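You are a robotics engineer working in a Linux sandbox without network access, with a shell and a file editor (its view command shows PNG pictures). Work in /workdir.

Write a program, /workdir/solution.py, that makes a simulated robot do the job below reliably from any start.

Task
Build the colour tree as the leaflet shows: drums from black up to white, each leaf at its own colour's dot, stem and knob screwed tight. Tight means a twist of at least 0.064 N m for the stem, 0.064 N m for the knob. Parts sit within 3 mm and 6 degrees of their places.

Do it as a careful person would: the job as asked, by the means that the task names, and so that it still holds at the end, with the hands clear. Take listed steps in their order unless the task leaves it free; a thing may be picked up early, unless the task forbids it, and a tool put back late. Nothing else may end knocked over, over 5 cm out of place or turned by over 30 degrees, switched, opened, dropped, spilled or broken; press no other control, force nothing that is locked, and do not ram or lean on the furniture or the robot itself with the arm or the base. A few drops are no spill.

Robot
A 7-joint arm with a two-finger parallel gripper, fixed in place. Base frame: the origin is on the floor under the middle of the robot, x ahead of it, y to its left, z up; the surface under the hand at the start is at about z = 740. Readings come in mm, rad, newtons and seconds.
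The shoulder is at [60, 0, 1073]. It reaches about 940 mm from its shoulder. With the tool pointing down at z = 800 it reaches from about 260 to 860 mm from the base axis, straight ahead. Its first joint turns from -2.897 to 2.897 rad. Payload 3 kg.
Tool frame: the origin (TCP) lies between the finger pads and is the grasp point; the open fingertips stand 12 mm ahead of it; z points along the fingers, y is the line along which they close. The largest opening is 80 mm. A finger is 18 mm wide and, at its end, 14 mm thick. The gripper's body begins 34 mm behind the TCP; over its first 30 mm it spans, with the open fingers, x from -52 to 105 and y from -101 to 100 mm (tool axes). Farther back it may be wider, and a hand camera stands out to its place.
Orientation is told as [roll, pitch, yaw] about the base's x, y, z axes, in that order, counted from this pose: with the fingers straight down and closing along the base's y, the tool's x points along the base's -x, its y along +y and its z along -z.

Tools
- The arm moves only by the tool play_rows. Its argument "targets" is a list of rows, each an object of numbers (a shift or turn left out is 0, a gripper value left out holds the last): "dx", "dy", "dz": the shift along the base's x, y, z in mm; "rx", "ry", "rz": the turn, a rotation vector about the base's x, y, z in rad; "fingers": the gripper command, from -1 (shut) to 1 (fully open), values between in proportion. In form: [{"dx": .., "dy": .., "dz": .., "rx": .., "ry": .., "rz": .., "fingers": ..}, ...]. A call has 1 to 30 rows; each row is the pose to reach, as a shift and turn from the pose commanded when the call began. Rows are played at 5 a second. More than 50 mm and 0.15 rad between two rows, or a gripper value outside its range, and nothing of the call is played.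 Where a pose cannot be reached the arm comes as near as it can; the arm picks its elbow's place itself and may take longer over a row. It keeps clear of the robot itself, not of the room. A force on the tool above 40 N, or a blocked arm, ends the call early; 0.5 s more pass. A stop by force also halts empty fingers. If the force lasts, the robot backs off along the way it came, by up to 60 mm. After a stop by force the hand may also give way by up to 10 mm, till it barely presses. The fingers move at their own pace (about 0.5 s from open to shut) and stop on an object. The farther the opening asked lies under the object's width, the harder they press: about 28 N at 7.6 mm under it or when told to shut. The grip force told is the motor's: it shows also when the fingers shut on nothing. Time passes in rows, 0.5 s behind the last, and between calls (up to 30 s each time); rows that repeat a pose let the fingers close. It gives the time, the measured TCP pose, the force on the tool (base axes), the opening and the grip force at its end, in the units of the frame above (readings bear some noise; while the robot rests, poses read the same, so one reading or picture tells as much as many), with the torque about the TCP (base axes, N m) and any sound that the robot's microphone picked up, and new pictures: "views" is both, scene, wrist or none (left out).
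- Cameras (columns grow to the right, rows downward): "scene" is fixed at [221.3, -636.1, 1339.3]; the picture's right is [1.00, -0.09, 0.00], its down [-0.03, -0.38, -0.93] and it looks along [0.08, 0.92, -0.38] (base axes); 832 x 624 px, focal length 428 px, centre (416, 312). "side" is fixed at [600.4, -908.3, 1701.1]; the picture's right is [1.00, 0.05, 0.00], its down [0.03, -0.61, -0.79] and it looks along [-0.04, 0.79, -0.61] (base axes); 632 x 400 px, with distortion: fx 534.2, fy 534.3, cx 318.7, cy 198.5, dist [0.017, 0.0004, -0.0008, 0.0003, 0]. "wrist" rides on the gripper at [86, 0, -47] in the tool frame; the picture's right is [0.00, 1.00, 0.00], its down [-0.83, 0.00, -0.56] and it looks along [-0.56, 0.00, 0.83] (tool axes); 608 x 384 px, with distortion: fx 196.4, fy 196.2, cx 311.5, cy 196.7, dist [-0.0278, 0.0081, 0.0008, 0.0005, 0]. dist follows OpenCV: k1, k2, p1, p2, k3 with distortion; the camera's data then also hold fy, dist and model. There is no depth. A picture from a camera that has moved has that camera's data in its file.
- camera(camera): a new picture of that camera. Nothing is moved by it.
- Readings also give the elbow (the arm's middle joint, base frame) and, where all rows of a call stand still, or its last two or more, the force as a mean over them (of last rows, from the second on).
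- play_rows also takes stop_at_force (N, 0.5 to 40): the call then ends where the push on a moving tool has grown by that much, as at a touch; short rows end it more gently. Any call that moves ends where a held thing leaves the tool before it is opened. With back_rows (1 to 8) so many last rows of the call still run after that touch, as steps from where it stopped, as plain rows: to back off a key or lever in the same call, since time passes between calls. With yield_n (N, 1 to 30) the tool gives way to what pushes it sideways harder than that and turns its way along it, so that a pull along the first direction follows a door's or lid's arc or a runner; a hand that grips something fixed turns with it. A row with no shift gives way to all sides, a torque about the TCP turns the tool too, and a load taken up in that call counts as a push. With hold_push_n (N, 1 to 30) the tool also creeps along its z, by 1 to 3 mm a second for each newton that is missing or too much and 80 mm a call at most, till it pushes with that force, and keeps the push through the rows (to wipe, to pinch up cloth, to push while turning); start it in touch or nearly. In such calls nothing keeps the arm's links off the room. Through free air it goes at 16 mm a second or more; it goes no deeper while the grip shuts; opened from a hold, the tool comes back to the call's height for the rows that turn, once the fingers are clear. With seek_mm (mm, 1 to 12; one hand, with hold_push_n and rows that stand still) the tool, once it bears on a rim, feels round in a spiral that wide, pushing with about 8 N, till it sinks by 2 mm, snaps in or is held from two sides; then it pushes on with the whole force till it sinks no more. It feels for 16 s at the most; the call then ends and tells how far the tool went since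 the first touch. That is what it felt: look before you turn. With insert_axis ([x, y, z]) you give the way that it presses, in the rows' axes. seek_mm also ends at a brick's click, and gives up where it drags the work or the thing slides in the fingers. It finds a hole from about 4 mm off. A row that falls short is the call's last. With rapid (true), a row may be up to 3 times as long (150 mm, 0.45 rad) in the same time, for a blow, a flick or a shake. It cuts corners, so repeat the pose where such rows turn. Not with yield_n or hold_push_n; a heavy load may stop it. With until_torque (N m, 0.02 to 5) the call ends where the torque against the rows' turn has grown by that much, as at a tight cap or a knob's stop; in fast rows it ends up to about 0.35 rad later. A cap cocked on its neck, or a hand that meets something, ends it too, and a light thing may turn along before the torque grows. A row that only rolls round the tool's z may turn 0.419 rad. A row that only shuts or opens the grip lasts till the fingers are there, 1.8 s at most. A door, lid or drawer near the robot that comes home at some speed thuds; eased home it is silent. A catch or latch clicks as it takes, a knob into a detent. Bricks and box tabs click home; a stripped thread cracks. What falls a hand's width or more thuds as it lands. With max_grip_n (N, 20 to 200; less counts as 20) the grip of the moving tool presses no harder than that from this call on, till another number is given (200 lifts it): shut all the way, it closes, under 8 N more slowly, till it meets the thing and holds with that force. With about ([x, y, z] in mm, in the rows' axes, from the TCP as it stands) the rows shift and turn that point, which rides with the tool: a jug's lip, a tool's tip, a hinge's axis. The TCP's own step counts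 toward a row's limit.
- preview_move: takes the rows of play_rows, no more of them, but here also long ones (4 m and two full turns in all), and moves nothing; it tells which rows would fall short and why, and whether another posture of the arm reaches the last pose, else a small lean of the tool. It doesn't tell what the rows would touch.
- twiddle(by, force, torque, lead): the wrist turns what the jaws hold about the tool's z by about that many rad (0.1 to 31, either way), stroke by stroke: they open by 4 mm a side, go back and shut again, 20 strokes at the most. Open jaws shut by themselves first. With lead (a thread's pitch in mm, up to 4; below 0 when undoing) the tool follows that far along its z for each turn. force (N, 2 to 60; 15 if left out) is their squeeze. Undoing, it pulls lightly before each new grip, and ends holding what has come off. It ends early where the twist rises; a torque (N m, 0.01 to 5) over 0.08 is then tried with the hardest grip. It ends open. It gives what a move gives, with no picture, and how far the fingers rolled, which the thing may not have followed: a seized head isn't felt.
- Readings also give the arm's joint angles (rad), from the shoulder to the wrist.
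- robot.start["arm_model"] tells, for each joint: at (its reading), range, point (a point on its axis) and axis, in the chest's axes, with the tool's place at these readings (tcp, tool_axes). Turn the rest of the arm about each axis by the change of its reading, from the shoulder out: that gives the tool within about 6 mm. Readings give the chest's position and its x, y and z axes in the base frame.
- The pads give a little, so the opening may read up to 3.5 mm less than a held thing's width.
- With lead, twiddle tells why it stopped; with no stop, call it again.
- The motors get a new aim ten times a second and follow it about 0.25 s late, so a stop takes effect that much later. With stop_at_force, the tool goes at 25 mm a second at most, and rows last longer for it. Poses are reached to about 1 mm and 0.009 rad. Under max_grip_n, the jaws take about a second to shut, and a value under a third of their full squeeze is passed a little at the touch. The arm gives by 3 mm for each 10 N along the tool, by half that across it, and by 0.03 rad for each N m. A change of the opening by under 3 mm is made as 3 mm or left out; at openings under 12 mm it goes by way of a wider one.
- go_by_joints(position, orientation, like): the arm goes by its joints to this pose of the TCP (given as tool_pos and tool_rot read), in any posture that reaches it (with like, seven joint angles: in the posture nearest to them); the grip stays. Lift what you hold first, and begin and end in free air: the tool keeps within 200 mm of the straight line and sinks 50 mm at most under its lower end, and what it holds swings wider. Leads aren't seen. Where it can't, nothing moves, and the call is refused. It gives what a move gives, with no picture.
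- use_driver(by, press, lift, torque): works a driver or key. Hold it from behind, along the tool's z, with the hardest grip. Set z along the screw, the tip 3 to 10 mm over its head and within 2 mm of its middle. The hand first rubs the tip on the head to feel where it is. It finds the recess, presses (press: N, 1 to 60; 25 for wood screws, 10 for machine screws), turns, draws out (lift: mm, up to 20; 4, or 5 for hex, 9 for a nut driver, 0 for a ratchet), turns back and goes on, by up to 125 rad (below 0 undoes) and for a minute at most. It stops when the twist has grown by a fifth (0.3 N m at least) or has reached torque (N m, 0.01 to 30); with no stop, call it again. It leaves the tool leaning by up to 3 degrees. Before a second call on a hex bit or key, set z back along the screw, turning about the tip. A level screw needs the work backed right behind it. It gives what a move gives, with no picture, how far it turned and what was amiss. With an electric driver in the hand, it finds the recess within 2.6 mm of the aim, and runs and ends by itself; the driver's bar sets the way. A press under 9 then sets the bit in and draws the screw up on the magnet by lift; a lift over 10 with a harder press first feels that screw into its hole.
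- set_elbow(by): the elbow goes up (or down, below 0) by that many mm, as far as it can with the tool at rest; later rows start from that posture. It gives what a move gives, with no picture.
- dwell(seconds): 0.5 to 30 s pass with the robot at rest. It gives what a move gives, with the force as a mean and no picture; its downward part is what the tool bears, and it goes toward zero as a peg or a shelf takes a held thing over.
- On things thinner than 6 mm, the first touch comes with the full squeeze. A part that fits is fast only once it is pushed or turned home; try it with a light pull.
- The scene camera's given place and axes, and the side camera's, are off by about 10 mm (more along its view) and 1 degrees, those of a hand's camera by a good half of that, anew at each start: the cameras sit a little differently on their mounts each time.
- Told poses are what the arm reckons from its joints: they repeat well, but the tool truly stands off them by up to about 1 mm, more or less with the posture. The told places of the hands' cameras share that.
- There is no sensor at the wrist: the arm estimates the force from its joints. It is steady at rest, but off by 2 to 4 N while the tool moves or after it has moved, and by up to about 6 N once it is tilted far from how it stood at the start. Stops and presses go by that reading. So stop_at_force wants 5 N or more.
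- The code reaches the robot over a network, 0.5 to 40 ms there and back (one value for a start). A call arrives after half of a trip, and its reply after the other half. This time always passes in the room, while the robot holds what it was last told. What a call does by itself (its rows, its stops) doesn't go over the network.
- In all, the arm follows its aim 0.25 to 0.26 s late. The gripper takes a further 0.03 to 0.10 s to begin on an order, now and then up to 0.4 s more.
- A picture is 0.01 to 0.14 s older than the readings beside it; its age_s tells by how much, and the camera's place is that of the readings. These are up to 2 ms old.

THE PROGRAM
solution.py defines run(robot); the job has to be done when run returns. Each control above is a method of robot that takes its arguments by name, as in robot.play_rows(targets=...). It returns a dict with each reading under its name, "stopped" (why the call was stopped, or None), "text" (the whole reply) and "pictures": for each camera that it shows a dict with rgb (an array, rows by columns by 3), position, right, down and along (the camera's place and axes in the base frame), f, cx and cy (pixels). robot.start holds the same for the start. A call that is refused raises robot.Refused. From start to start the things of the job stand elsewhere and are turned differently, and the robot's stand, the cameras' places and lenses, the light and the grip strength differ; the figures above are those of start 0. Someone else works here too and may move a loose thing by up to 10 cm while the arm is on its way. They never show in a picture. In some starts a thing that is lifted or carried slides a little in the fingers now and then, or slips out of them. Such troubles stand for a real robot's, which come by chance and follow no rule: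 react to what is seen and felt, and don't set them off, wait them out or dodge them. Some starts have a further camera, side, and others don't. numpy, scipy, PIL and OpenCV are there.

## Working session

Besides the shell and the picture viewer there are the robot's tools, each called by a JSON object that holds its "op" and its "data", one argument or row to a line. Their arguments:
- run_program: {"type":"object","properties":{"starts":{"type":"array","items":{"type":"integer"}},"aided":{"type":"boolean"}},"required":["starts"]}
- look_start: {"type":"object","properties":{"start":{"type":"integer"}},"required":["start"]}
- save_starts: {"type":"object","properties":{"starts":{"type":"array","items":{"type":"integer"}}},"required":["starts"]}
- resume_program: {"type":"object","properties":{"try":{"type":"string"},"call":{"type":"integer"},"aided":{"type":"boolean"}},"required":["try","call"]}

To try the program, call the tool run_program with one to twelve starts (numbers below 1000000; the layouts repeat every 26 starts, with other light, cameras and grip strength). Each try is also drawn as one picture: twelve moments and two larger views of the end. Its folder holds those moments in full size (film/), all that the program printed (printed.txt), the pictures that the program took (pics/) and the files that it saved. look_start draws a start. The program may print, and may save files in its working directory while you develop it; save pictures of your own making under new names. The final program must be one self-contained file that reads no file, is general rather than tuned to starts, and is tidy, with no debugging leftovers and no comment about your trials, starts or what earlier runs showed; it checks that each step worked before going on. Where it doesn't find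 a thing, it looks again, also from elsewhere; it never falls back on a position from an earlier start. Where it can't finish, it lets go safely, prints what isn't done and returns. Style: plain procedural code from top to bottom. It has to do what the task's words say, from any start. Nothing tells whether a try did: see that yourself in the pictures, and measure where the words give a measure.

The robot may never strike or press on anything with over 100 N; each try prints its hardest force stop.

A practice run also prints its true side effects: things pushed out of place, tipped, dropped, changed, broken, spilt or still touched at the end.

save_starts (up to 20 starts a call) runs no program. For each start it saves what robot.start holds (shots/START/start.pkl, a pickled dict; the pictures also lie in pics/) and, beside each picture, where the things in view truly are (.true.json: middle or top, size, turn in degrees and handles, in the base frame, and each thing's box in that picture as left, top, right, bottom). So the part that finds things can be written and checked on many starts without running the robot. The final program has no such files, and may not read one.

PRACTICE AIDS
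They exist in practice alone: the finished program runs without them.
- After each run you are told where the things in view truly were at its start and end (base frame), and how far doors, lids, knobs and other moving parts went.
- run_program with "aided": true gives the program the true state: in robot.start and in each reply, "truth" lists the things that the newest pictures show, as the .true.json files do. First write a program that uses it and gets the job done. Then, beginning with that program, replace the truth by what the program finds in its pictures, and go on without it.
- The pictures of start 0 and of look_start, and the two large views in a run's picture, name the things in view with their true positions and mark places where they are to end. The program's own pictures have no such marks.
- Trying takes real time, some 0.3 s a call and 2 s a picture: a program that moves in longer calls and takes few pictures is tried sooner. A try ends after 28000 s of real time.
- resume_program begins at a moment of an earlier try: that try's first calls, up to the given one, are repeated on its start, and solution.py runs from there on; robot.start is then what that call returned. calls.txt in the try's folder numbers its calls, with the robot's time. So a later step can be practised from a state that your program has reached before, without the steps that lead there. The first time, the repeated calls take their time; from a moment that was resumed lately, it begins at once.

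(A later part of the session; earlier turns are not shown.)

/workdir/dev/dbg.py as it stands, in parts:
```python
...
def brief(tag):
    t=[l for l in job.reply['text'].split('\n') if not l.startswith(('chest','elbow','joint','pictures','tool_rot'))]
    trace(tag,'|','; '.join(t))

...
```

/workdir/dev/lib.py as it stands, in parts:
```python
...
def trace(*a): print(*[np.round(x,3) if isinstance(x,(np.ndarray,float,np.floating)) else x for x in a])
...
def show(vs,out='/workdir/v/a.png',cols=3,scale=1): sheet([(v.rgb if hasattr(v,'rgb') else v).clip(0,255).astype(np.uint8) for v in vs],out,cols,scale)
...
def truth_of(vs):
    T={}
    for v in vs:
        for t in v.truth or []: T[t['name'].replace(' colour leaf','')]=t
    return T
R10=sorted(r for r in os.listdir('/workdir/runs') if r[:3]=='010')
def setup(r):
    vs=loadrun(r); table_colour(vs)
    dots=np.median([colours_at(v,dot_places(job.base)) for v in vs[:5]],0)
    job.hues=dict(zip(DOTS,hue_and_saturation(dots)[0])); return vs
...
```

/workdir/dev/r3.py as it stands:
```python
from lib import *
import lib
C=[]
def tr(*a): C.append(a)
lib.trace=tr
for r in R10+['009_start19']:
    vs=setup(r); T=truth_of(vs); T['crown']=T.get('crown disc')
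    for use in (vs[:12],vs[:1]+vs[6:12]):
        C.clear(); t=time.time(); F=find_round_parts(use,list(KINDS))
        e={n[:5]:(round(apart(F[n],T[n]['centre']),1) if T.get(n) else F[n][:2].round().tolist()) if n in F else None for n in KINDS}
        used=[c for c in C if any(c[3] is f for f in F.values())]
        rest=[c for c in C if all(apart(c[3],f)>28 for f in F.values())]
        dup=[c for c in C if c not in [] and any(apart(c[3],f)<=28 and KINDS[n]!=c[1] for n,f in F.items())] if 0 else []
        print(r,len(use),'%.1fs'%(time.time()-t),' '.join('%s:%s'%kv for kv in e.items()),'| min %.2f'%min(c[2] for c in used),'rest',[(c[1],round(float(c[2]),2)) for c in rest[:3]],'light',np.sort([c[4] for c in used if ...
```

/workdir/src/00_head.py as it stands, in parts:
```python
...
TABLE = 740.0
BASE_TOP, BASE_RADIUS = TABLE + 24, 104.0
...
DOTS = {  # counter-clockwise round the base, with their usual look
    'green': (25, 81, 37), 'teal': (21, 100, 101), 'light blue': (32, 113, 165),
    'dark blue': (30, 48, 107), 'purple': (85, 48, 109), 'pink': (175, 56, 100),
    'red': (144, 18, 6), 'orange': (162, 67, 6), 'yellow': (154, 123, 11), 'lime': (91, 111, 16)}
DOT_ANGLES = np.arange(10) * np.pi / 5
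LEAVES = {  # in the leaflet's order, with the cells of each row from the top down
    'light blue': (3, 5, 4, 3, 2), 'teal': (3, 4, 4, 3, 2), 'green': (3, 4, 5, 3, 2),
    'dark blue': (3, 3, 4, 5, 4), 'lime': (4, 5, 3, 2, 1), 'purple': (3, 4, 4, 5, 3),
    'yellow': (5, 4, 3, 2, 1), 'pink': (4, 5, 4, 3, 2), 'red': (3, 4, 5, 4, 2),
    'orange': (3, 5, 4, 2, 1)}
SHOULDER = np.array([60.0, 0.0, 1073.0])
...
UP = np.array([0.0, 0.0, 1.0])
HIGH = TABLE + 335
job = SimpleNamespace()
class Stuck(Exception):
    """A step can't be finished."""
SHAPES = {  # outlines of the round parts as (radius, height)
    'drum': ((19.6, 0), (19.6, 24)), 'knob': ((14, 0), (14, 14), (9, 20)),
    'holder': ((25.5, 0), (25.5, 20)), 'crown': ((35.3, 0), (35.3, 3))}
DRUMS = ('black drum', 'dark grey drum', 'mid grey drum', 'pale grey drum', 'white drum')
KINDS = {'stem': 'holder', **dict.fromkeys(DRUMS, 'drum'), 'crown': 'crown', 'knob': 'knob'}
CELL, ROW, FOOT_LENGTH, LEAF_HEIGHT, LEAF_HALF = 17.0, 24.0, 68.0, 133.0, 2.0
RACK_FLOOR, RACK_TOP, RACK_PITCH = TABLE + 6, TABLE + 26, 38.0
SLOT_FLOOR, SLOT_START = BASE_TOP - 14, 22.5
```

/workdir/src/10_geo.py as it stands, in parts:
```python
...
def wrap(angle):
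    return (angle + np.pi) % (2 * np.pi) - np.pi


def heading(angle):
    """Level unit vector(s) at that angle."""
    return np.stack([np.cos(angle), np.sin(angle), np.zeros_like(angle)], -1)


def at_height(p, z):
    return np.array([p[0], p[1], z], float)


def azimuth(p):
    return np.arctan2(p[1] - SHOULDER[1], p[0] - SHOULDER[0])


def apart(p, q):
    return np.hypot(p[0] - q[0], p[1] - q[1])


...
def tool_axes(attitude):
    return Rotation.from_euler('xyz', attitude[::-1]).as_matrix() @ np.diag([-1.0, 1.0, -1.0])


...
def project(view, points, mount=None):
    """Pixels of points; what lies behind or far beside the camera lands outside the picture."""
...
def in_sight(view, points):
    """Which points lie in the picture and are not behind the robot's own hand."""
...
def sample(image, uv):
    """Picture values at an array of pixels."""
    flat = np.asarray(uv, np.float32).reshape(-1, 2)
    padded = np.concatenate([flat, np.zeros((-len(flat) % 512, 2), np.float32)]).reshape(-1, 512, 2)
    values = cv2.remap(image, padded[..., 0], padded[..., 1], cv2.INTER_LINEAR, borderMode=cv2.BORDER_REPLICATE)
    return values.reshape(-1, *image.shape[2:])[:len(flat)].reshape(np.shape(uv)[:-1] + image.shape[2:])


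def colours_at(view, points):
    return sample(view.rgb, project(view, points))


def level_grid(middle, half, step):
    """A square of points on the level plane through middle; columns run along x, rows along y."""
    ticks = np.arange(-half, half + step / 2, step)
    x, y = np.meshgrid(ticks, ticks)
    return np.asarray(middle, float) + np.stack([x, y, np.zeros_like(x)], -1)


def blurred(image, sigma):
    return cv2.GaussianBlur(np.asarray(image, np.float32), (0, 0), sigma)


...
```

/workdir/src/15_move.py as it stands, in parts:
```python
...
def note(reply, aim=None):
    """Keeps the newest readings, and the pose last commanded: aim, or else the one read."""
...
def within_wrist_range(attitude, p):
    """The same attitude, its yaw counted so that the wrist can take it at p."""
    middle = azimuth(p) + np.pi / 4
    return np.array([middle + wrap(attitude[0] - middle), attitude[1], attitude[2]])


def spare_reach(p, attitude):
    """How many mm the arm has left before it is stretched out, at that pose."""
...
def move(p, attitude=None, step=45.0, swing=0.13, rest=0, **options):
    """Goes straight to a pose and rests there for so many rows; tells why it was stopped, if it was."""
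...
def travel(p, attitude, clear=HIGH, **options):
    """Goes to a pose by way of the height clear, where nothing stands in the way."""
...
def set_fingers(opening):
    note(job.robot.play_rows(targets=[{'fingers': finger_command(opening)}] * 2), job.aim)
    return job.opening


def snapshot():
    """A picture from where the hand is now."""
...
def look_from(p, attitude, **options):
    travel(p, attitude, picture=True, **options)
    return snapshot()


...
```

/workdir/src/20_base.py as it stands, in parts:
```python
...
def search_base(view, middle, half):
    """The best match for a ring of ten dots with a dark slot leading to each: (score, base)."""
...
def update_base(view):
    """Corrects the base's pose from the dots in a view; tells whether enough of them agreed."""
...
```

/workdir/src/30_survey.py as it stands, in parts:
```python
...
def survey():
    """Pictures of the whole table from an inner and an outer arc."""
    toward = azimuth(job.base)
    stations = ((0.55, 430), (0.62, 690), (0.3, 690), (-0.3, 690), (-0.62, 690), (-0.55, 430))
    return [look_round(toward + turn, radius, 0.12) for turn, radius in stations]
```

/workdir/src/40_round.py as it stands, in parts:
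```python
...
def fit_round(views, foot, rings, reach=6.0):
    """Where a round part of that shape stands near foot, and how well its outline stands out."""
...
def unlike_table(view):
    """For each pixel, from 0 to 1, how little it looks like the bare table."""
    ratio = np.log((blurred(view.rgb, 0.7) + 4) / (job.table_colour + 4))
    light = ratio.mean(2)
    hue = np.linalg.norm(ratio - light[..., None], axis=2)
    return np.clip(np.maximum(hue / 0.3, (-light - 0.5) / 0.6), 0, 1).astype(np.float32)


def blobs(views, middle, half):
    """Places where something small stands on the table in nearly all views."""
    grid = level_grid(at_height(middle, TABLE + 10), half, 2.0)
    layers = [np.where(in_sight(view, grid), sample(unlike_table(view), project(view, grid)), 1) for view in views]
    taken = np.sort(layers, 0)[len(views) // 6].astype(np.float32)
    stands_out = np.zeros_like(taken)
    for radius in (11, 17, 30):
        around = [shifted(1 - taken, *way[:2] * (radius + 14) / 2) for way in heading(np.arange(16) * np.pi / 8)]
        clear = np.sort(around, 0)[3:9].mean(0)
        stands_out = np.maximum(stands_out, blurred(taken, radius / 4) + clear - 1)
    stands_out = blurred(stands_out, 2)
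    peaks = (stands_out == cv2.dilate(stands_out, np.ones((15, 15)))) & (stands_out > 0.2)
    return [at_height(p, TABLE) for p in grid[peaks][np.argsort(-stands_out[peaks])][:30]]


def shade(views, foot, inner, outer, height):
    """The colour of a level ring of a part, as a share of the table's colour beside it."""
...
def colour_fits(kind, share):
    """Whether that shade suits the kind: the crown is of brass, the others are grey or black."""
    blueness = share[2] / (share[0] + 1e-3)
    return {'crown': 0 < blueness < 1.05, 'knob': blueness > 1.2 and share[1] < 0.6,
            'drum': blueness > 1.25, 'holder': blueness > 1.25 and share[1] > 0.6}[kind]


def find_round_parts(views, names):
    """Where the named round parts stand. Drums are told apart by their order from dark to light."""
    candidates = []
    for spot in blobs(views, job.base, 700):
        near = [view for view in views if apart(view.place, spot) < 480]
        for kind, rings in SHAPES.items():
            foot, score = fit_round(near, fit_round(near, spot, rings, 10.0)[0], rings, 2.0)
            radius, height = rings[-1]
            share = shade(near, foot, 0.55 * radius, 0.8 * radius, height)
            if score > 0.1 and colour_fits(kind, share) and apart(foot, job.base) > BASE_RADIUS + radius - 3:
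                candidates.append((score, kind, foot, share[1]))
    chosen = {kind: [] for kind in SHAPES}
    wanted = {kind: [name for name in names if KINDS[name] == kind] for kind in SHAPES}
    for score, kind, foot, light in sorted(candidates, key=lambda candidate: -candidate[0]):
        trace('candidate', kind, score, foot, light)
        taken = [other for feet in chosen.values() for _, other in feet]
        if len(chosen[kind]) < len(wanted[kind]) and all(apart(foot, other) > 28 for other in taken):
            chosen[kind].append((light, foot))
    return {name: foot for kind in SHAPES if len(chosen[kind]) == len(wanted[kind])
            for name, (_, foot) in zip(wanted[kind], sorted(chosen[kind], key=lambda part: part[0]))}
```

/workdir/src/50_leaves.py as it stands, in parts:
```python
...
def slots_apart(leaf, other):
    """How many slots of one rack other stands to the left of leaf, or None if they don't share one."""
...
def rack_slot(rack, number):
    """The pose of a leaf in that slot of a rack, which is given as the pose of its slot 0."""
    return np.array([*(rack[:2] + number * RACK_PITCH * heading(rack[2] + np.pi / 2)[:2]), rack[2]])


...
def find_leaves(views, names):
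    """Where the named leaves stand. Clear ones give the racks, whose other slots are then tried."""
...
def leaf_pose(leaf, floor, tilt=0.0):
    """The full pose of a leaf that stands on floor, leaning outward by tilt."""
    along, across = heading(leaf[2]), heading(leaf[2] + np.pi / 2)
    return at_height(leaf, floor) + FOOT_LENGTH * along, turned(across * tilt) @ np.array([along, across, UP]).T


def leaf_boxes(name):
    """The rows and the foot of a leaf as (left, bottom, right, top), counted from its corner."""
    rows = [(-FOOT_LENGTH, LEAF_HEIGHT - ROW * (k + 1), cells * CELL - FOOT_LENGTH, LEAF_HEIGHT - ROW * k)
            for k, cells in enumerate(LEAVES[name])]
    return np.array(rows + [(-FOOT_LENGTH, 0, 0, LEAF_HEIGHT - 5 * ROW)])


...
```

```bash
cd /workdir/dev && cat > r4.py <<'E'
from lib import *
ims=[]
for r,n,sel in (('010_start28','mid grey drum',0),('010_start28','mid grey drum',1),('010_start40','mid grey drum',0),('010_start43',None,0),('010_start56',(148,517),0)):
    vs=setup(r); T=truth_of(vs); use=vs[:12] if sel==0 else vs[:1]+vs[6:12]
    B=blobs(use,job.base,700)
    for p in ([T[n]['centre']] if isinstance(n,str) else [n] if n else [T[d]['centre'] for d in DRUMS]):
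        p=at_height(p,TABLE); k=np.argmin([apart(b,p) for b in B]); near=[v for v in use if apart(v.place,p)<480]
        kind='holder' if isinstance(n,tuple) else 'drum'
        f,sc=fit_round(near,p,SHAPES[kind],3); 
        print(r,p,'blob',k,len(B),round(apart(B[k],p),1),'score',round(sc,2),shade(near,f,11,15,24),len(near),[int(in_sight(v,p)) for v in use])
        if sc<0.25 or apart(B[k],p)>8:
            g=level_grid(p+UP*10,80,1.0); ims+= [(255*(colours_at(v,g)/255)**0.7) for v in use if in_sight(v,p)][:9]+[np.zeros((161,161,3))]*9
            ims=ims[:(len(ims)//9)*9] if len(ims)%9 else ims[:-9]
show(ims,cols=9)
E
python3 r4.py
```

```text
010_start28 [117. 377. 740.] blob 9 30 19.5 score 0.21 [0.844 0.992 1.371] 10 [0, 0, 0, 1, 1, 0, 1, 0, 0, 0, 0, 0]
010_start28 [117. 377. 740.] blob 6 30 123.1 score 0.23 [0.846 0.998 1.381] 5 [0, 1, 0, 0, 0, 0, 0]
010_start40 [162. 424. 740.] blob 12 30 12.9 score 0.23 [0.853 1.027 1.487] 9 [1, 0, 0, 1, 1, 0, 1, 0, 0, 0, 0, 0]
010_start43 [ 621. -144.  740.] blob 2 30 5.0 score 0.3 [0.228 0.302 0.46 ] 9 [1, 1, 1, 1, 0, 1, 0, 0, 0, 1, 1, 1]
010_start43 [410. 132. 740.] blob 1 30 1.6 score 0.34 [0.407 0.492 0.715] 12 [1, 1, 0, 1, 1, 1, 1, 0, 0, 0, 0, 1]
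010_start43 [215. 408. 740.] blob 17 30 12.3 score 0.19 [0.852 1.019 1.418] 8 [1, 0, 0, 0, 1, 0, 1, 0, 0, 0, 0, 0]
010_start43 [558. -35. 740.] blob 0 30 1.9 score 0.3 [1.104 1.351 1.941] 11 [1, 1, 1, 1, 1, 1, 1, 0, 0, 1, 0, 1]
010_start43 [371. 220. 740.] blob 4 30 2.4 score 0.37 [1.462 1.779 2.519] 11 [1, 1, 0, 1, 1, 1, 1, 0, 0, 0, 0, 1]
010_start56 [148. 517. 740.] blob 23 30 59.1 score 0.21 [1.414 1.697 2.337] 8 [1, 0, 0, 0, 0, 0, 1, 1, 0, 0, 0, 0]
```

View /workdir/v/a.png

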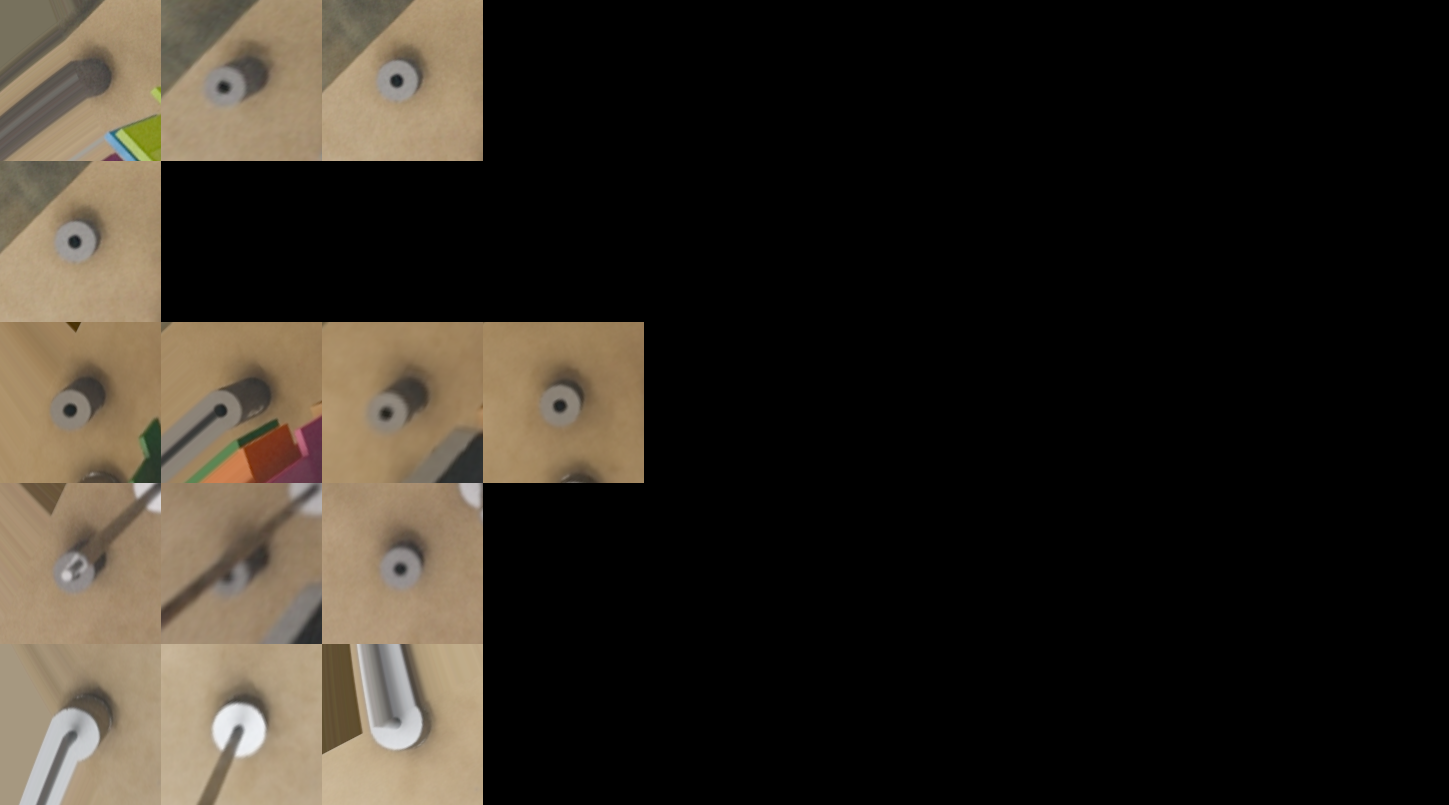

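```bash
cd /workdir && python3 - <<'E'
s=open('src/40_round.py').read()
old=s[s.index("def blobs("):s.index("    stands_out = np.zeros_like")]
new='''def covered(views, grid):
    """How surely something lies on the table at each point, going by the steepest views of it."""
    total, weights = 1e-6, 1e-6
    for view in views:
        ray = view.place - grid
        steepness = (ray[..., 2] / np.linalg.norm(ray, axis=-1)) ** 8 * in_sight(view, grid)
        unlike = sample(unlike_table(view), project(view, grid))
        weight = steepness * (1.15 - unlike)
        total, weights = total + weight * unlike, weights + weight
    return (total / weights).astype(np.float32)


def blobs(views, middle, half):
    """Places where something small stands on the table."""
    grid = level_grid(at_height(middle, TABLE + 14), half, 2.0)
    taken = covered(views, grid)
'''
s=s.replace(old,new)
open('src/40_round.py','w').write(s)
E
cd dev && cat > r5.py <<'E'
from lib import *
ims=[]
for r in R10:
    vs=setup(r); use=vs[:1]+vs[6:12]
    g=level_grid(at_height(job.base,TABLE+14),600,2.0); im=np.repeat(255*(1-covered(use,g))[...,None],3,2).astype(np.uint8)
    for k,b in enumerate(blobs(use,job.base,600)):
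        p=tuple(((b-g[0,0])[:2]/2).astype(int)); cv2.circle(im,p,3,(255,0,0) if k<12 else (0,160,255),-1)
    ims.append(im[::-1])
show(ims,cols=4,scale=0.65)
E
python3 r5.py; python3 r3.py
```

```text
010_start26 12 12.6s stem:[335.0, 454.0] black:2.2 dark :1.3 mid g:0.9 pale :2.3 white:2.0 crown:2.3 knob:[720.0, -62.0] | min 0.28 rest [] light [0.3  0.56 1.05 1.27 1.51]
010_start26 7 5.4s stem:[334.0, 455.0] black:1.8 dark :1.6 mid g:0.9 pale :2.2 white:2.4 crown:2.3 knob:[720.0, -62.0] | min 0.27 rest [('drum', 0.1)] light [0.27 0.58 1.05 1.27 1.49]
010_start28 12 12.9s stem:[227.0, 593.0] black:3.1 dark :2.3 mid g:1.7 pale :3.5 white:1.5 crown:3.1 knob:[649.0, -62.0] | min 0.21 rest [] light [0.31 0.51 0.99 1.34 1.7 ]
010_start28 7 8.9s stem:[226.0, 593.0] black:3.0 dark :2.3 mid g:6.9 pale :3.4 white:1.6 crown:3.1 knob:[649.0, -62.0] | min 0.18 rest [] light [0.3  0.54 0.99 1.35 1.69]
010_start33 12 11.9s stem:[305.0, 533.0] black:0.4 dark :0.3 mid g:0.9 pale :0.8 white:0.8 crown:1.1 knob:[910.0, 78.0] | min 0.16 rest [('knob', 0.11), ('knob', 0.11), ('crown', 0.11)] light [0.33 0.54 1.02 1.39 1.75]
010_start33 7 8.6s stem:[305.0, 533.0] black:0.2 dark :0.4 mid g:1.1 pale :0.6 white:0.9 crown:0.5 knob:[910.0, 78.0] | min 0.22 rest [('drum', 0.12), ('knob', 0.11), ('knob', 0.11)] light [0.33 0.56 1.02 1.39 1.76]
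010_start35 12 13.5s stem:[288.0, 556.0] black:2.9 dark :2.4 mid g:1.8 pale :3.2 white:2.4 crown:4.0 knob:[796.0, 92.0] | min 0.20 rest [] light [0.3  0.61 0.99 1.26 1.46]
010_start35 7 8.2s stem:[288.0, 556.0] black:2.4 dark :2.5 mid g:1.6 pale :2.5 white:2.1 crown:3.2 knob:[796.0, 93.0] | min 0.23 rest [] light [0.29 0.54 0.99 1.29 1.44]
010_start38 12 12.8s stem:[258.0, 700.0] black:1.4 dark :1.5 mid g:1.0 pale :1.6 white:1.5 crown:2.1 knob:[913.0, 19.0] | min 0.24 rest [] light [0.28 0.55 0.99 1.33 1.58]
010_start38 7 8.6s stem:[257.0, 699.0] black:1.1 dark :1.6 mid g:1.1 pale :1.4 white:1.4 crown:1.7 knob:[913.0, 19.0] | min 0.24 rest [('drum', 0.15)] light [0.28 0.55 0.99 1.35 1.58]
010_start39 12 12.2s stem:[33.0, 600.0] black:0.8 dark :0.7 mid g:0.8 pale :0.7 white:1.7 crown:3.7 knob:[616.0, 76.0] | min 0.21 rest [('holder', 0.17), ('knob', 0.15)] light [0.36 0.52 0.99 1.34 1.67]
010_start39 7 7.2s stem:[33.0, 600.0] black:0.7 dark :0.7 mid g:1.4 pale :0.3 white:1.5 crown:2.8 knob:[616.0, 76.0] | min 0.21 rest [('holder', 0.17), ('knob', 0.11)] light [0.33 0.59 0.99 1.33 1.73]
010_start40 12 13.4s stem:[175.0, 526.0] black:1.9 dark :1.2 mid g:1.1 pale :1.7 white:1.3 crown:2.2 knob:[725.0, -218.0] | min 0.22 rest [] light [0.31 0.57 1.03 1.39 1.77]
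010_start40 7 10.6s stem:[175.0, 526.0] black:1.5 dark :1.1 mid g:1.2 pale :1.5 white:1.6 crown:2.1 knob:[725.0, -218.0] | min 0.24 rest [('drum', 0.11), ('holder', 0.1)] light [0.29 0.56 1.03 1.37 1.79]
010_start43 12 12.0s stem:[299.0, 327.0] black:1.8 dark :2.0 mid g:1.3 pale :0.6 white:2.1 crown:2.1 knob:[846.0, -190.0] | min 0.19 rest [] light [0.3  0.49 1.02 1.35 1.78]
010_start43 7 9.4s stem:[298.0, 326.0] black:2.5 dark :2.0 mid g:1.3 pale :0.9 white:1.8 crown:2.4 knob:[847.0, -190.0] | min 0.19 rest [] light [0.3  0.47 1.02 1.35 1.82]
010_start47 12 16.3s stem:[190.0, 635.0] black:1.4 dark :2.4 mid g:2.4 pale :1.6 white:1.6 crown:1.9 knob:[726.0, -17.0] | min 0.24 rest [('crown', 0.14), ('knob', 0.11), ('holder', 0.1)] light [0.3  0.58 0.99 1.34 1.64]
010_start47 7 11.2s stem:[189.0, 635.0] black:1.4 dark :2.3 mid g:2.2 pale :2.0 white:1.5 crown:1.9 knob:[726.0, -17.0] | min 0.23 rest [('crown', 0.19), ('knob', 0.16), ('crown', 0.14)] light [0.3  0.57 0.99 1.33 1.6 ]
010_start50 12 15.9s stem:[346.0, 578.0] black:1.4 dark :0.5 mid g:0.4 pale :2.1 white:1.0 crown:2.1 knob:[944.0, -13.0] | min 0.23 rest [('holder', 0.1)] light [0.3  0.51 0.96 1.43 1.81]
010_start50 7 10.7s stem:[346.0, 578.0] black:0.9 dark :0.8 mid g:0.4 pale :1.7 white:1.1 crown:1.4 knob:[944.0, -13.0] | min 0.23 rest [('drum', 0.13), ('crown', 0.12), ('drum', 0.12)] light [0.29 0.52 0.95 1.43 1.82]
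010_start51 12 15.5s stem:[559.0, 266.0] black:1.4 dark :2.0 mid g:1.4 pale :1.1 white:1.8 crown:1.1 knob:[448.0, -576.0] | min 0.26 rest [] light [0.33 0.53 1.08 1.42 1.71]
010_start51 7 9.5s stem:[559.0, 266.0] black:1.1 dark :1.9 mid g:1.4 pale :0.9 white:1.9 crown:0.9 knob:[448.0, -576.0] | min 0.26 rest [('drum', 0.11)] light [0.31 0.45 1.08 1.39 1.76]
010_start56 12 13.3s stem:[148.0, 517.0] black:0.6 dark :1.8 mid g:2.4 pale :0.3 white:1.1 crown:1.5 knob:[759.0, -47.0] | min 0.21 rest [('knob', 0.1)] light [0.29 0.6  1.   1.32 1.57]
010_start56 7 10.5s stem:[148.0, 517.0] black:0.3 dark :1.5 mid g:2.4 pale :0.4 white:0.9 crown:1.2 knob:[760.0, -46.0] | min 0.21 rest [('knob', 0.1)] light [0.29 0.6  1.   1.35 1.58]
009_start19 12 15.6s stem:[258.0, 514.0] black:0.6 dark :2.0 mid g:1.7 pale :0.6 white:1.9 crown:1.9 knob:[866.0, -195.0] | min 0.19 rest [] light [0.37 0.55 0.99 1.3  1.59]
009_start19 7 9.2s stem:[258.0, 514.0] black:1.1 dark :2.0 mid g:1.9 pale :1.5 white:1.9 crown:0.9 knob:[866.0, -195.0] | min 0.20 rest [('knob', 0.18)] light [0.37 0.58 1.   1.3  1.62]
```

View /workdir/v/a.png

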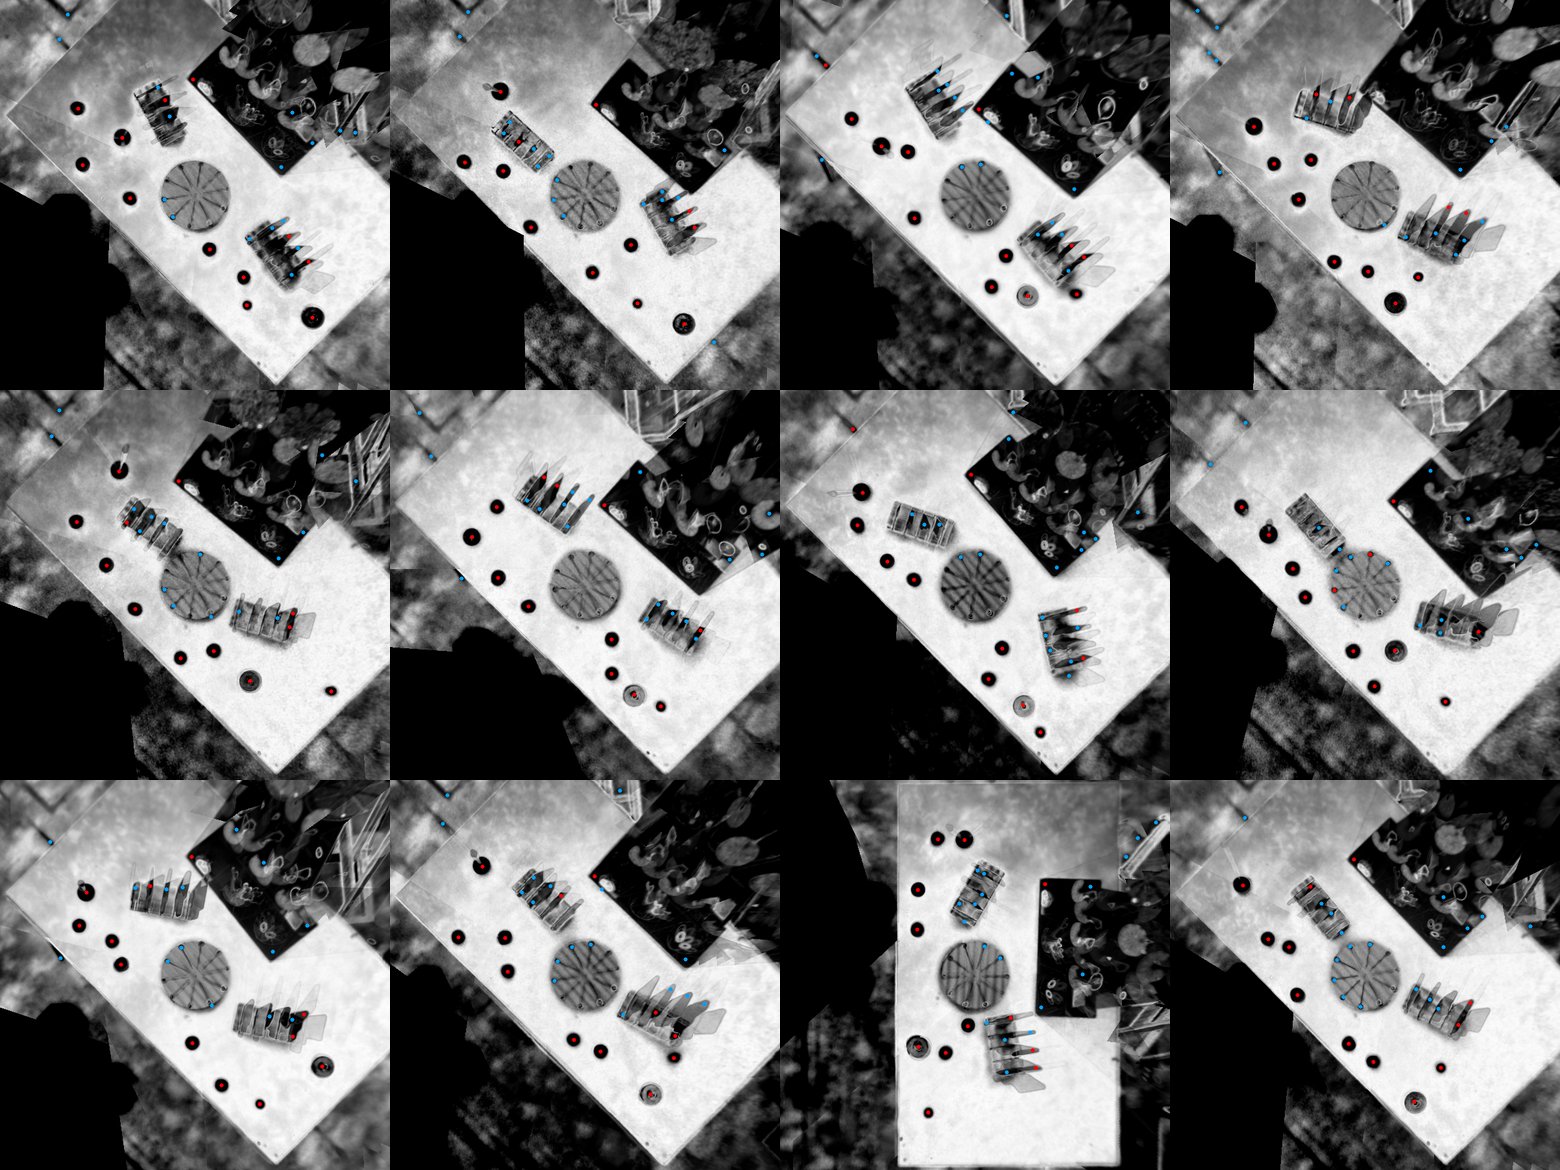

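```bash
cd /workdir && python3 - <<'E'
s=open('src/40_round.py').read()
s=s.replace('''    return [at_height(p, TABLE) for p in grid[peaks][np.argsort(-stands_out[peaks])][:30]]''','''    order = np.argsort(-stands_out[peaks])[:24]
    return [(at_height(p, TABLE), strength) for p, strength in zip(grid[peaks][order], stands_out[peaks][order])]''')
old=s[s.index("    candidates = []\n    for spot in blobs"):]
new='''    candidates = []
    for spot, strength in blobs(views, job.base, 700):
        near = [view for view in views if apart(view.place, spot) < 480]
        for kind, rings in SHAPES.items():
            foot, score = fit_round(near, fit_round(near, spot, rings, 10.0)[0], rings, 2.0)
            radius, height = rings[-1]
            share = shade(near, foot, 0.55 * radius, 0.8 * radius, height)
            if score > 0.1 and colour_fits(kind, share) and apart(foot, job.base) > BASE_RADIUS + radius - 3:
                candidates.append((score * (0.5 + strength), kind, foot, share[1]))
    found, taken = {kind: [] for kind in SHAPES}, []
    for score, kind, foot, light in sorted(candidates, key=lambda candidate: -candidate[0]):
        if score > 0.15 and all(apart(foot, other) > 28 for other in taken):
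            trace('candidate', kind, score, foot, light)
            found[kind].append((light, foot))
            taken.append(foot)
    parts = {}
    for kind in SHAPES:
        wanted = [name for name in names if KINDS[name] == kind]
        if len(found[kind]) >= len(wanted):
            by_light = sorted(found[kind][:len(wanted)], key=lambda part: part[0])
            parts.update({name: foot for name, (_, foot) in zip(wanted, by_light)})
    return parts


def large_things(views):
    """Points round the foot of whatever is large and not bare table, such as the leaflet."""
    grid = level_grid(at_height(job.base, TABLE), 500, 4.0)
    solid = (blurred(covered(views, grid), 2) > 0.7).astype(np.uint8)
    solid = cv2.morphologyEx(solid, cv2.MORPH_CLOSE, np.ones((5, 5)))
    solid = cv2.morphologyEx(solid, cv2.MORPH_OPEN, cv2.getStructuringElement(cv2.MORPH_ELLIPSE, (7, 7)))
    _, labels, sizes, _ = cv2.connectedComponentsWithStats(solid)
    solid *= sizes[labels, cv2.CC_STAT_AREA] > 2000
    return grid[solid > cv2.erode(solid, np.ones((3, 3)))][::2]


'''
s=s.replace(old,new)
open('src/40_round.py','w').write(s)
s=open('src/30_survey.py').read()
s=s.replace("stations = ((0.55, 430), (0.62, 690), (0.3, 690), (-0.3, 690), (-0.62, 690), (-0.55, 430))","stations = ((0, 440), (0.5, 440), (0.95, 520), (0.62, 690), (0.3, 690), (-0.3, 690), (-0.62, 690),\n                (-0.9, 560), (-0.5, 440))")
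open('src/30_survey.py','w').write(s)
E
cat > src/60_room.py <<'E'
# ---------------------------------------------------------------- what stands where

def place_of(name):
    """Where a leaf belongs in the base."""
    angle = job.base[2] + DOT_ANGLES[list(DOTS).index(name)]
    return np.array([*(job.base[:2] + SLOT_START * heading(angle)[:2]), angle])


def grip_point(leaf, z=LEAF_GRIP):
    return at_height(leaf, z) + FOOT_LENGTH / 2 * heading(leaf[2])


def rack_of(name):
    """The names of the leaves that came in the same rack, with their slots counted from this one."""
    numbers = {other: slots_apart(job.home[name], job.home[other]) for other in job.home}
    return {other: number for other, number in numbers.items() if number is not None}


def obstacles(but=()):
    """Points on the upper rims of all that stands on the table, but the named things."""
    ring = heading(np.arange(12) * np.pi / 6)
    points = [at_height(job.base, BASE_TOP) + (BASE_RADIUS + 3) * heading(np.arange(60) * np.pi / 30),
              job.walls + 30 * UP]
    for name, foot in job.parts.items():
        if name not in but and (name not in job.done or name == 'stem'):
            points += [foot + radius * ring + height * UP for radius, height in SHAPES[KINDS[name]]]
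    if 'stem' not in but:
        points.append([at_height(job.base if 'stem' in job.done else job.parts['stem'], STEM_TIP)])
    if DRUMS[0] in job.done and 'stem' not in but:
        points.append(at_height(job.base, STACK_TOP) + 20 * ring)
    for name, slot in job.slots.items():
        if name not in but:
            points += [at_height(rack_slot(slot, side), RACK_TOP) + np.linspace(-6, 74, 7)[:, None] * heading(slot[2])
                       for side in (-0.5, 0, 0.5)]
        if name in job.done or name not in but:
            corner, axes = leaf_pose(place_of(name), SLOT_FLOOR) if name in job.done else leaf_pose(slot, RACK_FLOOR)
            points += [corner + np.array([(x, 0, top) for x in np.arange(right, left - 1, -CELL)]) @ axes.T
                       for left, _, right, top in leaf_boxes(name)[:4]]
    return np.concatenate(points)


def clearance(p, attitude, opening, points):
    """The least gap between the hand, on its way down to that pose, and the table or the points."""
    balls = [(0, side * (opening / 2 + out), z, radius) for side in (-1, 1)
             for out, z, radius in ((7, 3, 10), (11, -14, 13))]
    balls += [(0, y, z, 28) for y in range(-76, 77, 19) for z in (-59, -90)]
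    balls += [(88, 0, -52, 22), (55, 0, -72, 14), (-34, 0, -56, 18), (0, 0, -135, 52), (0, 0, -200, 70)]
    balls = np.array(balls, float)
    middles = p + balls[:, :3] @ tool_axes(np.asarray(attitude, float)).T
    between = middles[:, None] - points
    between[..., 2] = np.maximum(between[..., 2], 0)
    gaps = np.linalg.norm(between, axis=2).min(1) - balls[:, 3]
    return min(gaps[:4].min() + 8, gaps[4:].min(), (middles[4:, 2] - balls[4:, 3]).min() - TABLE)


def roomiest_attitude(p, opening, but, pitches):
    """The attitude in which the hand reaches p with most room round it, upright if that will do."""
    points = obstacles(but)
    points = points[np.linalg.norm((points - p)[:, :2], axis=1) < 260]
    points = np.concatenate([points, np.zeros((1, 3))])
    options = [(azimuth(p) + turn, pitch, 0) for pitch in pitches for turn in np.arange(-11, 13) * np.pi / 12]

    def merit(attitude):
        spare = min(spare_reach(p, attitude), spare_reach(at_height(p, CLEAR), attitude))
        return (min(clearance(p, attitude, opening, points), 18) + 3 * min(spare - SPARE, 0)
                - 12 * abs(attitude[1]) - 3 * (attitude[1] != 0) - abs(wrap(attitude[0] - azimuth(p) - 0.4)))

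    attitude = max(options, key=merit)
    trace('attitude', np.array(attitude), clearance(p, attitude, opening, points), spare_reach(p, attitude))
    return within_wrist_range(attitude, p)


def take_stock(views=()):
    """Looks over the table and notes where the parts that are still needed stand."""
    views = list(views) + survey()
    names = [name for name in KINDS if name not in job.done]
    job.parts.update(find_round_parts(views, names))
    leaves = find_leaves(views, [name for name in LEAVES if name not in job.done])
    job.home = {**leaves, **job.home}
    for name, leaf in leaves.items():
        job.slots.update({other: rack_slot(leaf, number) for other, number in rack_of(name).items()})
    job.slots.update(leaves)
    job.walls = large_things(views)
    trace('stock', job.parts, job.slots)


E
cat > src/70_rounds.py <<'E'
# ---------------------------------------------------------------- handling the round parts

def holding(width):
    return abs(job.opening - width) < 0.5 + 0.15 * width


def sight_round(name, view, reach):
    """Corrects a round part's place from a close view; tells whether it is there."""
    rings = SHAPES[KINDS[name]]
    foot, score = fit_round([view], job.parts[name], rings, reach)
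    foot, score = fit_round([view], foot, rings, 1.6)
    trace('sight', name, foot, foot - job.parts[name], score)
    if score > 0.14:
        job.parts[name] = foot
    return score > 0.14


def pick_round(name):
    """Takes a round part off the table; job.held is then its foot in the tool's frame."""
    height, width = GRIPS[KINDS[name]]
    opening = min(width + 22, 80)
    pitches = [0.0] if name == 'stem' else np.arange(-8, 9) * 0.09
    for _ in range(4):
        if name not in job.parts:
            take_stock()
            continue
        attitude = roomiest_attitude(job.parts[name] + height * UP, opening, [name], pitches)
        view = look_from(at_height(job.parts[name], CLEAR), attitude, clear=CLEAR, opening=80)
        there = sight_round(name, view, 9.0)
        if there:
            move(job.parts[name] + (height + 36) * UP, attitude, step=30, rest=2, opening=opening, picture=True)
            there = sight_round(name, snapshot(), 4.0)
        if there:
            grip = job.parts[name] + height * UP
            move(grip + 26 * UP, attitude)
            there = not move(grip, attitude, step=5, rest=2, stop_at_force=8)
        if there:
            set_fingers(0)
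            job.held = (job.parts[name] - job.tcp) @ job.tool * [1, 0, 1]
            trace('held', name, job.held, job.opening)
            if holding(width):
                move(job.tcp + 25 * UP, attitude, step=8)
                move(at_height(job.tcp, HIGH - 40 if name == 'stem' else CLEAR), attitude)
                if holding(width):
                    return
        set_fingers(opening)
        take_stock()
    raise Stuck(f'the {name} could not be picked up')


def check_base(view):
    """Makes sure of the base's pose, and looks for it anew if it isn't where it was."""
    if update_base(view):
        return True
    score, base = search_base(view, job.base, 150)
    if score > 1.2:
        job.base, base = base, job.base
        if update_base(view):
            return True
        job.base = base
    return False


def over_middle(z, attitude):
    """Where the tool must be for the held part's foot to be over the base's middle, at height z."""
    return at_height(job.base, z) - tool_axes(attitude) @ job.held


def foot_height():
    return (job.tcp + job.tool @ job.held)[2]


def thread_on(name, rim, through, bottom):
    """Lowers the held part over the base's middle, from above rim, and feels for the way in.

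    It is in once its foot gets below the height through; it is lowered no farther than bottom.
    """
    width = GRIPS[KINDS[name]][1]
    clear = max(job.tcp[2], CLEAR)
    attitude = roomiest_attitude(over_middle(bottom, job.attitude), width + 12, [name, 'stem'], [job.attitude[1].round(2)])
    travel(over_middle(rim + 22, attitude), attitude, clear, picture=True)
    if holding(width) and check_base(snapshot()):
        move(over_middle(rim + 10, attitude), attitude, step=15, rest=2, picture=True)
        check_base(snapshot())
    rings = [radius * heading(np.arange(count) * 2 * np.pi / count) for radius, count in ((0, 1), (1.3, 6), (2.6, 10), (4, 14))]
    z = rim + 3
    for offset in np.concatenate(rings):
        if not holding(width):
            return False
        move(over_middle(z, attitude) + offset, attitude, step=5, rest=1)
        move(over_middle(bottom, attitude) + offset, attitude, step=3, stop_at_force=6)
        trace('felt', name, offset, foot_height(), job.reply['ft_force'], bool(job.reply['stopped']))
        if foot_height() < through:
            return holding(width)
        z = foot_height() + 4
        move(job.tcp + 4 * UP, attitude)
    return False


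def let_go(opening):
    set_fingers(opening)
    move(job.tcp + 20 * UP, step=10)
    move(at_height(job.tcp, max(CLEAR, job.tcp[2])))


def screw_tight(name):
    """Turns the held part till it bears the tightening twist."""
    for _ in range(5):
        note(job.robot.twiddle(by=31, force=20, torque=TWIST, lead=1.0))
        brief('twiddle')
        if 'rose to the torque' in job.reply['text']:
            return True
    return False


def set_down_nearer(name):
    """Stands the held part on the freest spot near the robot."""
    spots = level_grid(at_height(job.base, TABLE), 300, 10.0).reshape(-1, 3)
    spots = spots[np.abs(np.linalg.norm((spots - SHOULDER)[:, :2], axis=1) - 560) < 150]
    gaps = np.linalg.norm((spots[:, None] - obstacles([name]))[..., :2], axis=2).min(1)
    gaps[np.linalg.norm(spots - at_height(job.base, TABLE), axis=1) < BASE_RADIUS] = 0
    gaps[covered(job.views, spots) > 0.4] = 0
    spot = spots[np.argmax(np.minimum(gaps, 110) - 0.05 * np.linalg.norm(spots - job.parts[name], axis=1))]
    attitude = roomiest_attitude(spot - job.tool @ job.held, 50, [name], [job.attitude[1].round(2)])
    p = spot - tool_axes(attitude) @ job.held
    travel(p + 15 * UP, attitude, CLEAR)
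    move(p - 4 * UP, attitude, step=3, stop_at_force=6)
    job.parts[name] = at_height(job.tcp + job.tool @ job.held, TABLE)
    let_go(job.opening + 20)


def fit_stem():
    pick_round('stem')
    if not thread_on('stem', BASE_TOP - 20, 0, BASE_TOP - 32):
        pass


E
grep -n "892\|twiddle" -r runs/00[3-8]*/printed.txt | head -20
```

```text
runs/006_start0/printed.txt:12:t | time_s: 15.0; tool_pos: [557.7, 274.6, 892.1]; tool_rot: [0.0, 0.0, 0.8]; ft_force: [-0.3, -0.3, -1.3]; wrist_torque: [0.19, 0.08, 0.11]; opening: 11.4; grip_force: 27.9; stopped in row 8: the force on the tool changed by as much as was asked; the commanded pose now lies on the row's line, as far along as the tool got
runs/006_start0/printed.txt:13:seek | time_s: 25.1; tool_pos: [557.6, 277.7, 892.4]; tool_rot: [0.0, 0.0, 0.803]; ft_force: [-4.0, -1.5, -1.3]; mean force: [-0.87, 0.67, 6.32]; wrist_torque: [0.13, -0.15, -0.06]; opening: 11.4; grip_force: 28.2; the tool went since the first touch: [-0.1, 3.1, 0.0]; stopped in row 3: it sank and bears again, or is held from two sides; the commanded pose is now the measured one
runs/007_start0/printed.txt:11:t | time_s: 14.4; tool_pos: [557.5, 274.8, 892.6]; tool_rot: [0.002, 0.0, 0.799]; ft_force: [-1.7, 0.9, -2.2]; wrist_torque: [-0.08, -0.13, 0.05]; opening: 11.4; grip_force: 28.0; stopped in row 8: the force on the tool changed by as much as was asked; the commanded pose now lies on the row's line, as far along as the tool got
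runs/007_start0/printed.txt:98:move [ 506.8  301.  1000. ] err [-0.6 -0.8 -0.4] [0. 0. 0.] F [0.2, -0.5, -2.7] [0.09, 0.11, 0.08] op 13.7 0.0 q [0.747, 0.054, -0.157, 2.197, 0.016, 0.892, 1.045] None t 227.4
runs/007_start0/printed.txt:110:ins | time_s: 244.7; tool_pos: [609.7, 248.8, 892.1]; tool_rot: [-0.003, -0.002, 2.677]; ft_force: [-0.4, 1.0, -0.8]; wrist_torque: [-0.07, 0.12, -0.03]; opening: 3.4; grip_force: 28.1; stopped in row 5: the force on the tool changed by as much as was asked; the commanded pose now lies on the row's line, as far along as the tool got
runs/007_start0/printed.txt:111:grip 14 14.4 0.1 [0.2, 1.1, -2.0] [608.7, 248.8, 892.2] 245.8
runs/007_start0/printed.txt:126:ins | time_s: 265.1; tool_pos: [501.1, 265.5, 892.1]; tool_rot: [0.004, 0.002, 0.164]; ft_force: [-2.0, -0.1, 0.8]; wrist_torque: [0.03, -0.13, 0.04]; opening: 3.4; grip_force: 28.0; stopped in row 5: the force on the tool changed by as much as was asked; the commanded pose now lies on the row's line, as far along as the tool got
runs/007_start0/printed.txt:127:grip 14 14.4 0.2 [-1.9, 0.0, 0.2] [501.1, 265.4, 892.1] 266.2
runs/007_start0/printed.txt:142:ins | time_s: 285.7; tool_pos: [518.3, 234.0, 892.1]; tool_rot: [-0.002, 0.0, 0.791]; ft_force: [0.1, 2.2, -1.8]; wrist_torque: [-0.26, 0.15, -0.03]; opening: 3.4; grip_force: 28.1; stopped in row 5: the force on the tool changed by as much as was asked; the commanded pose now lies on the row's line, as far along as the tool got
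runs/007_start0/printed.txt:143:grip 14 14.4 0.0 [-0.1, 1.9, -2.2] [518.2, 234.0, 892.0] 286.9
```

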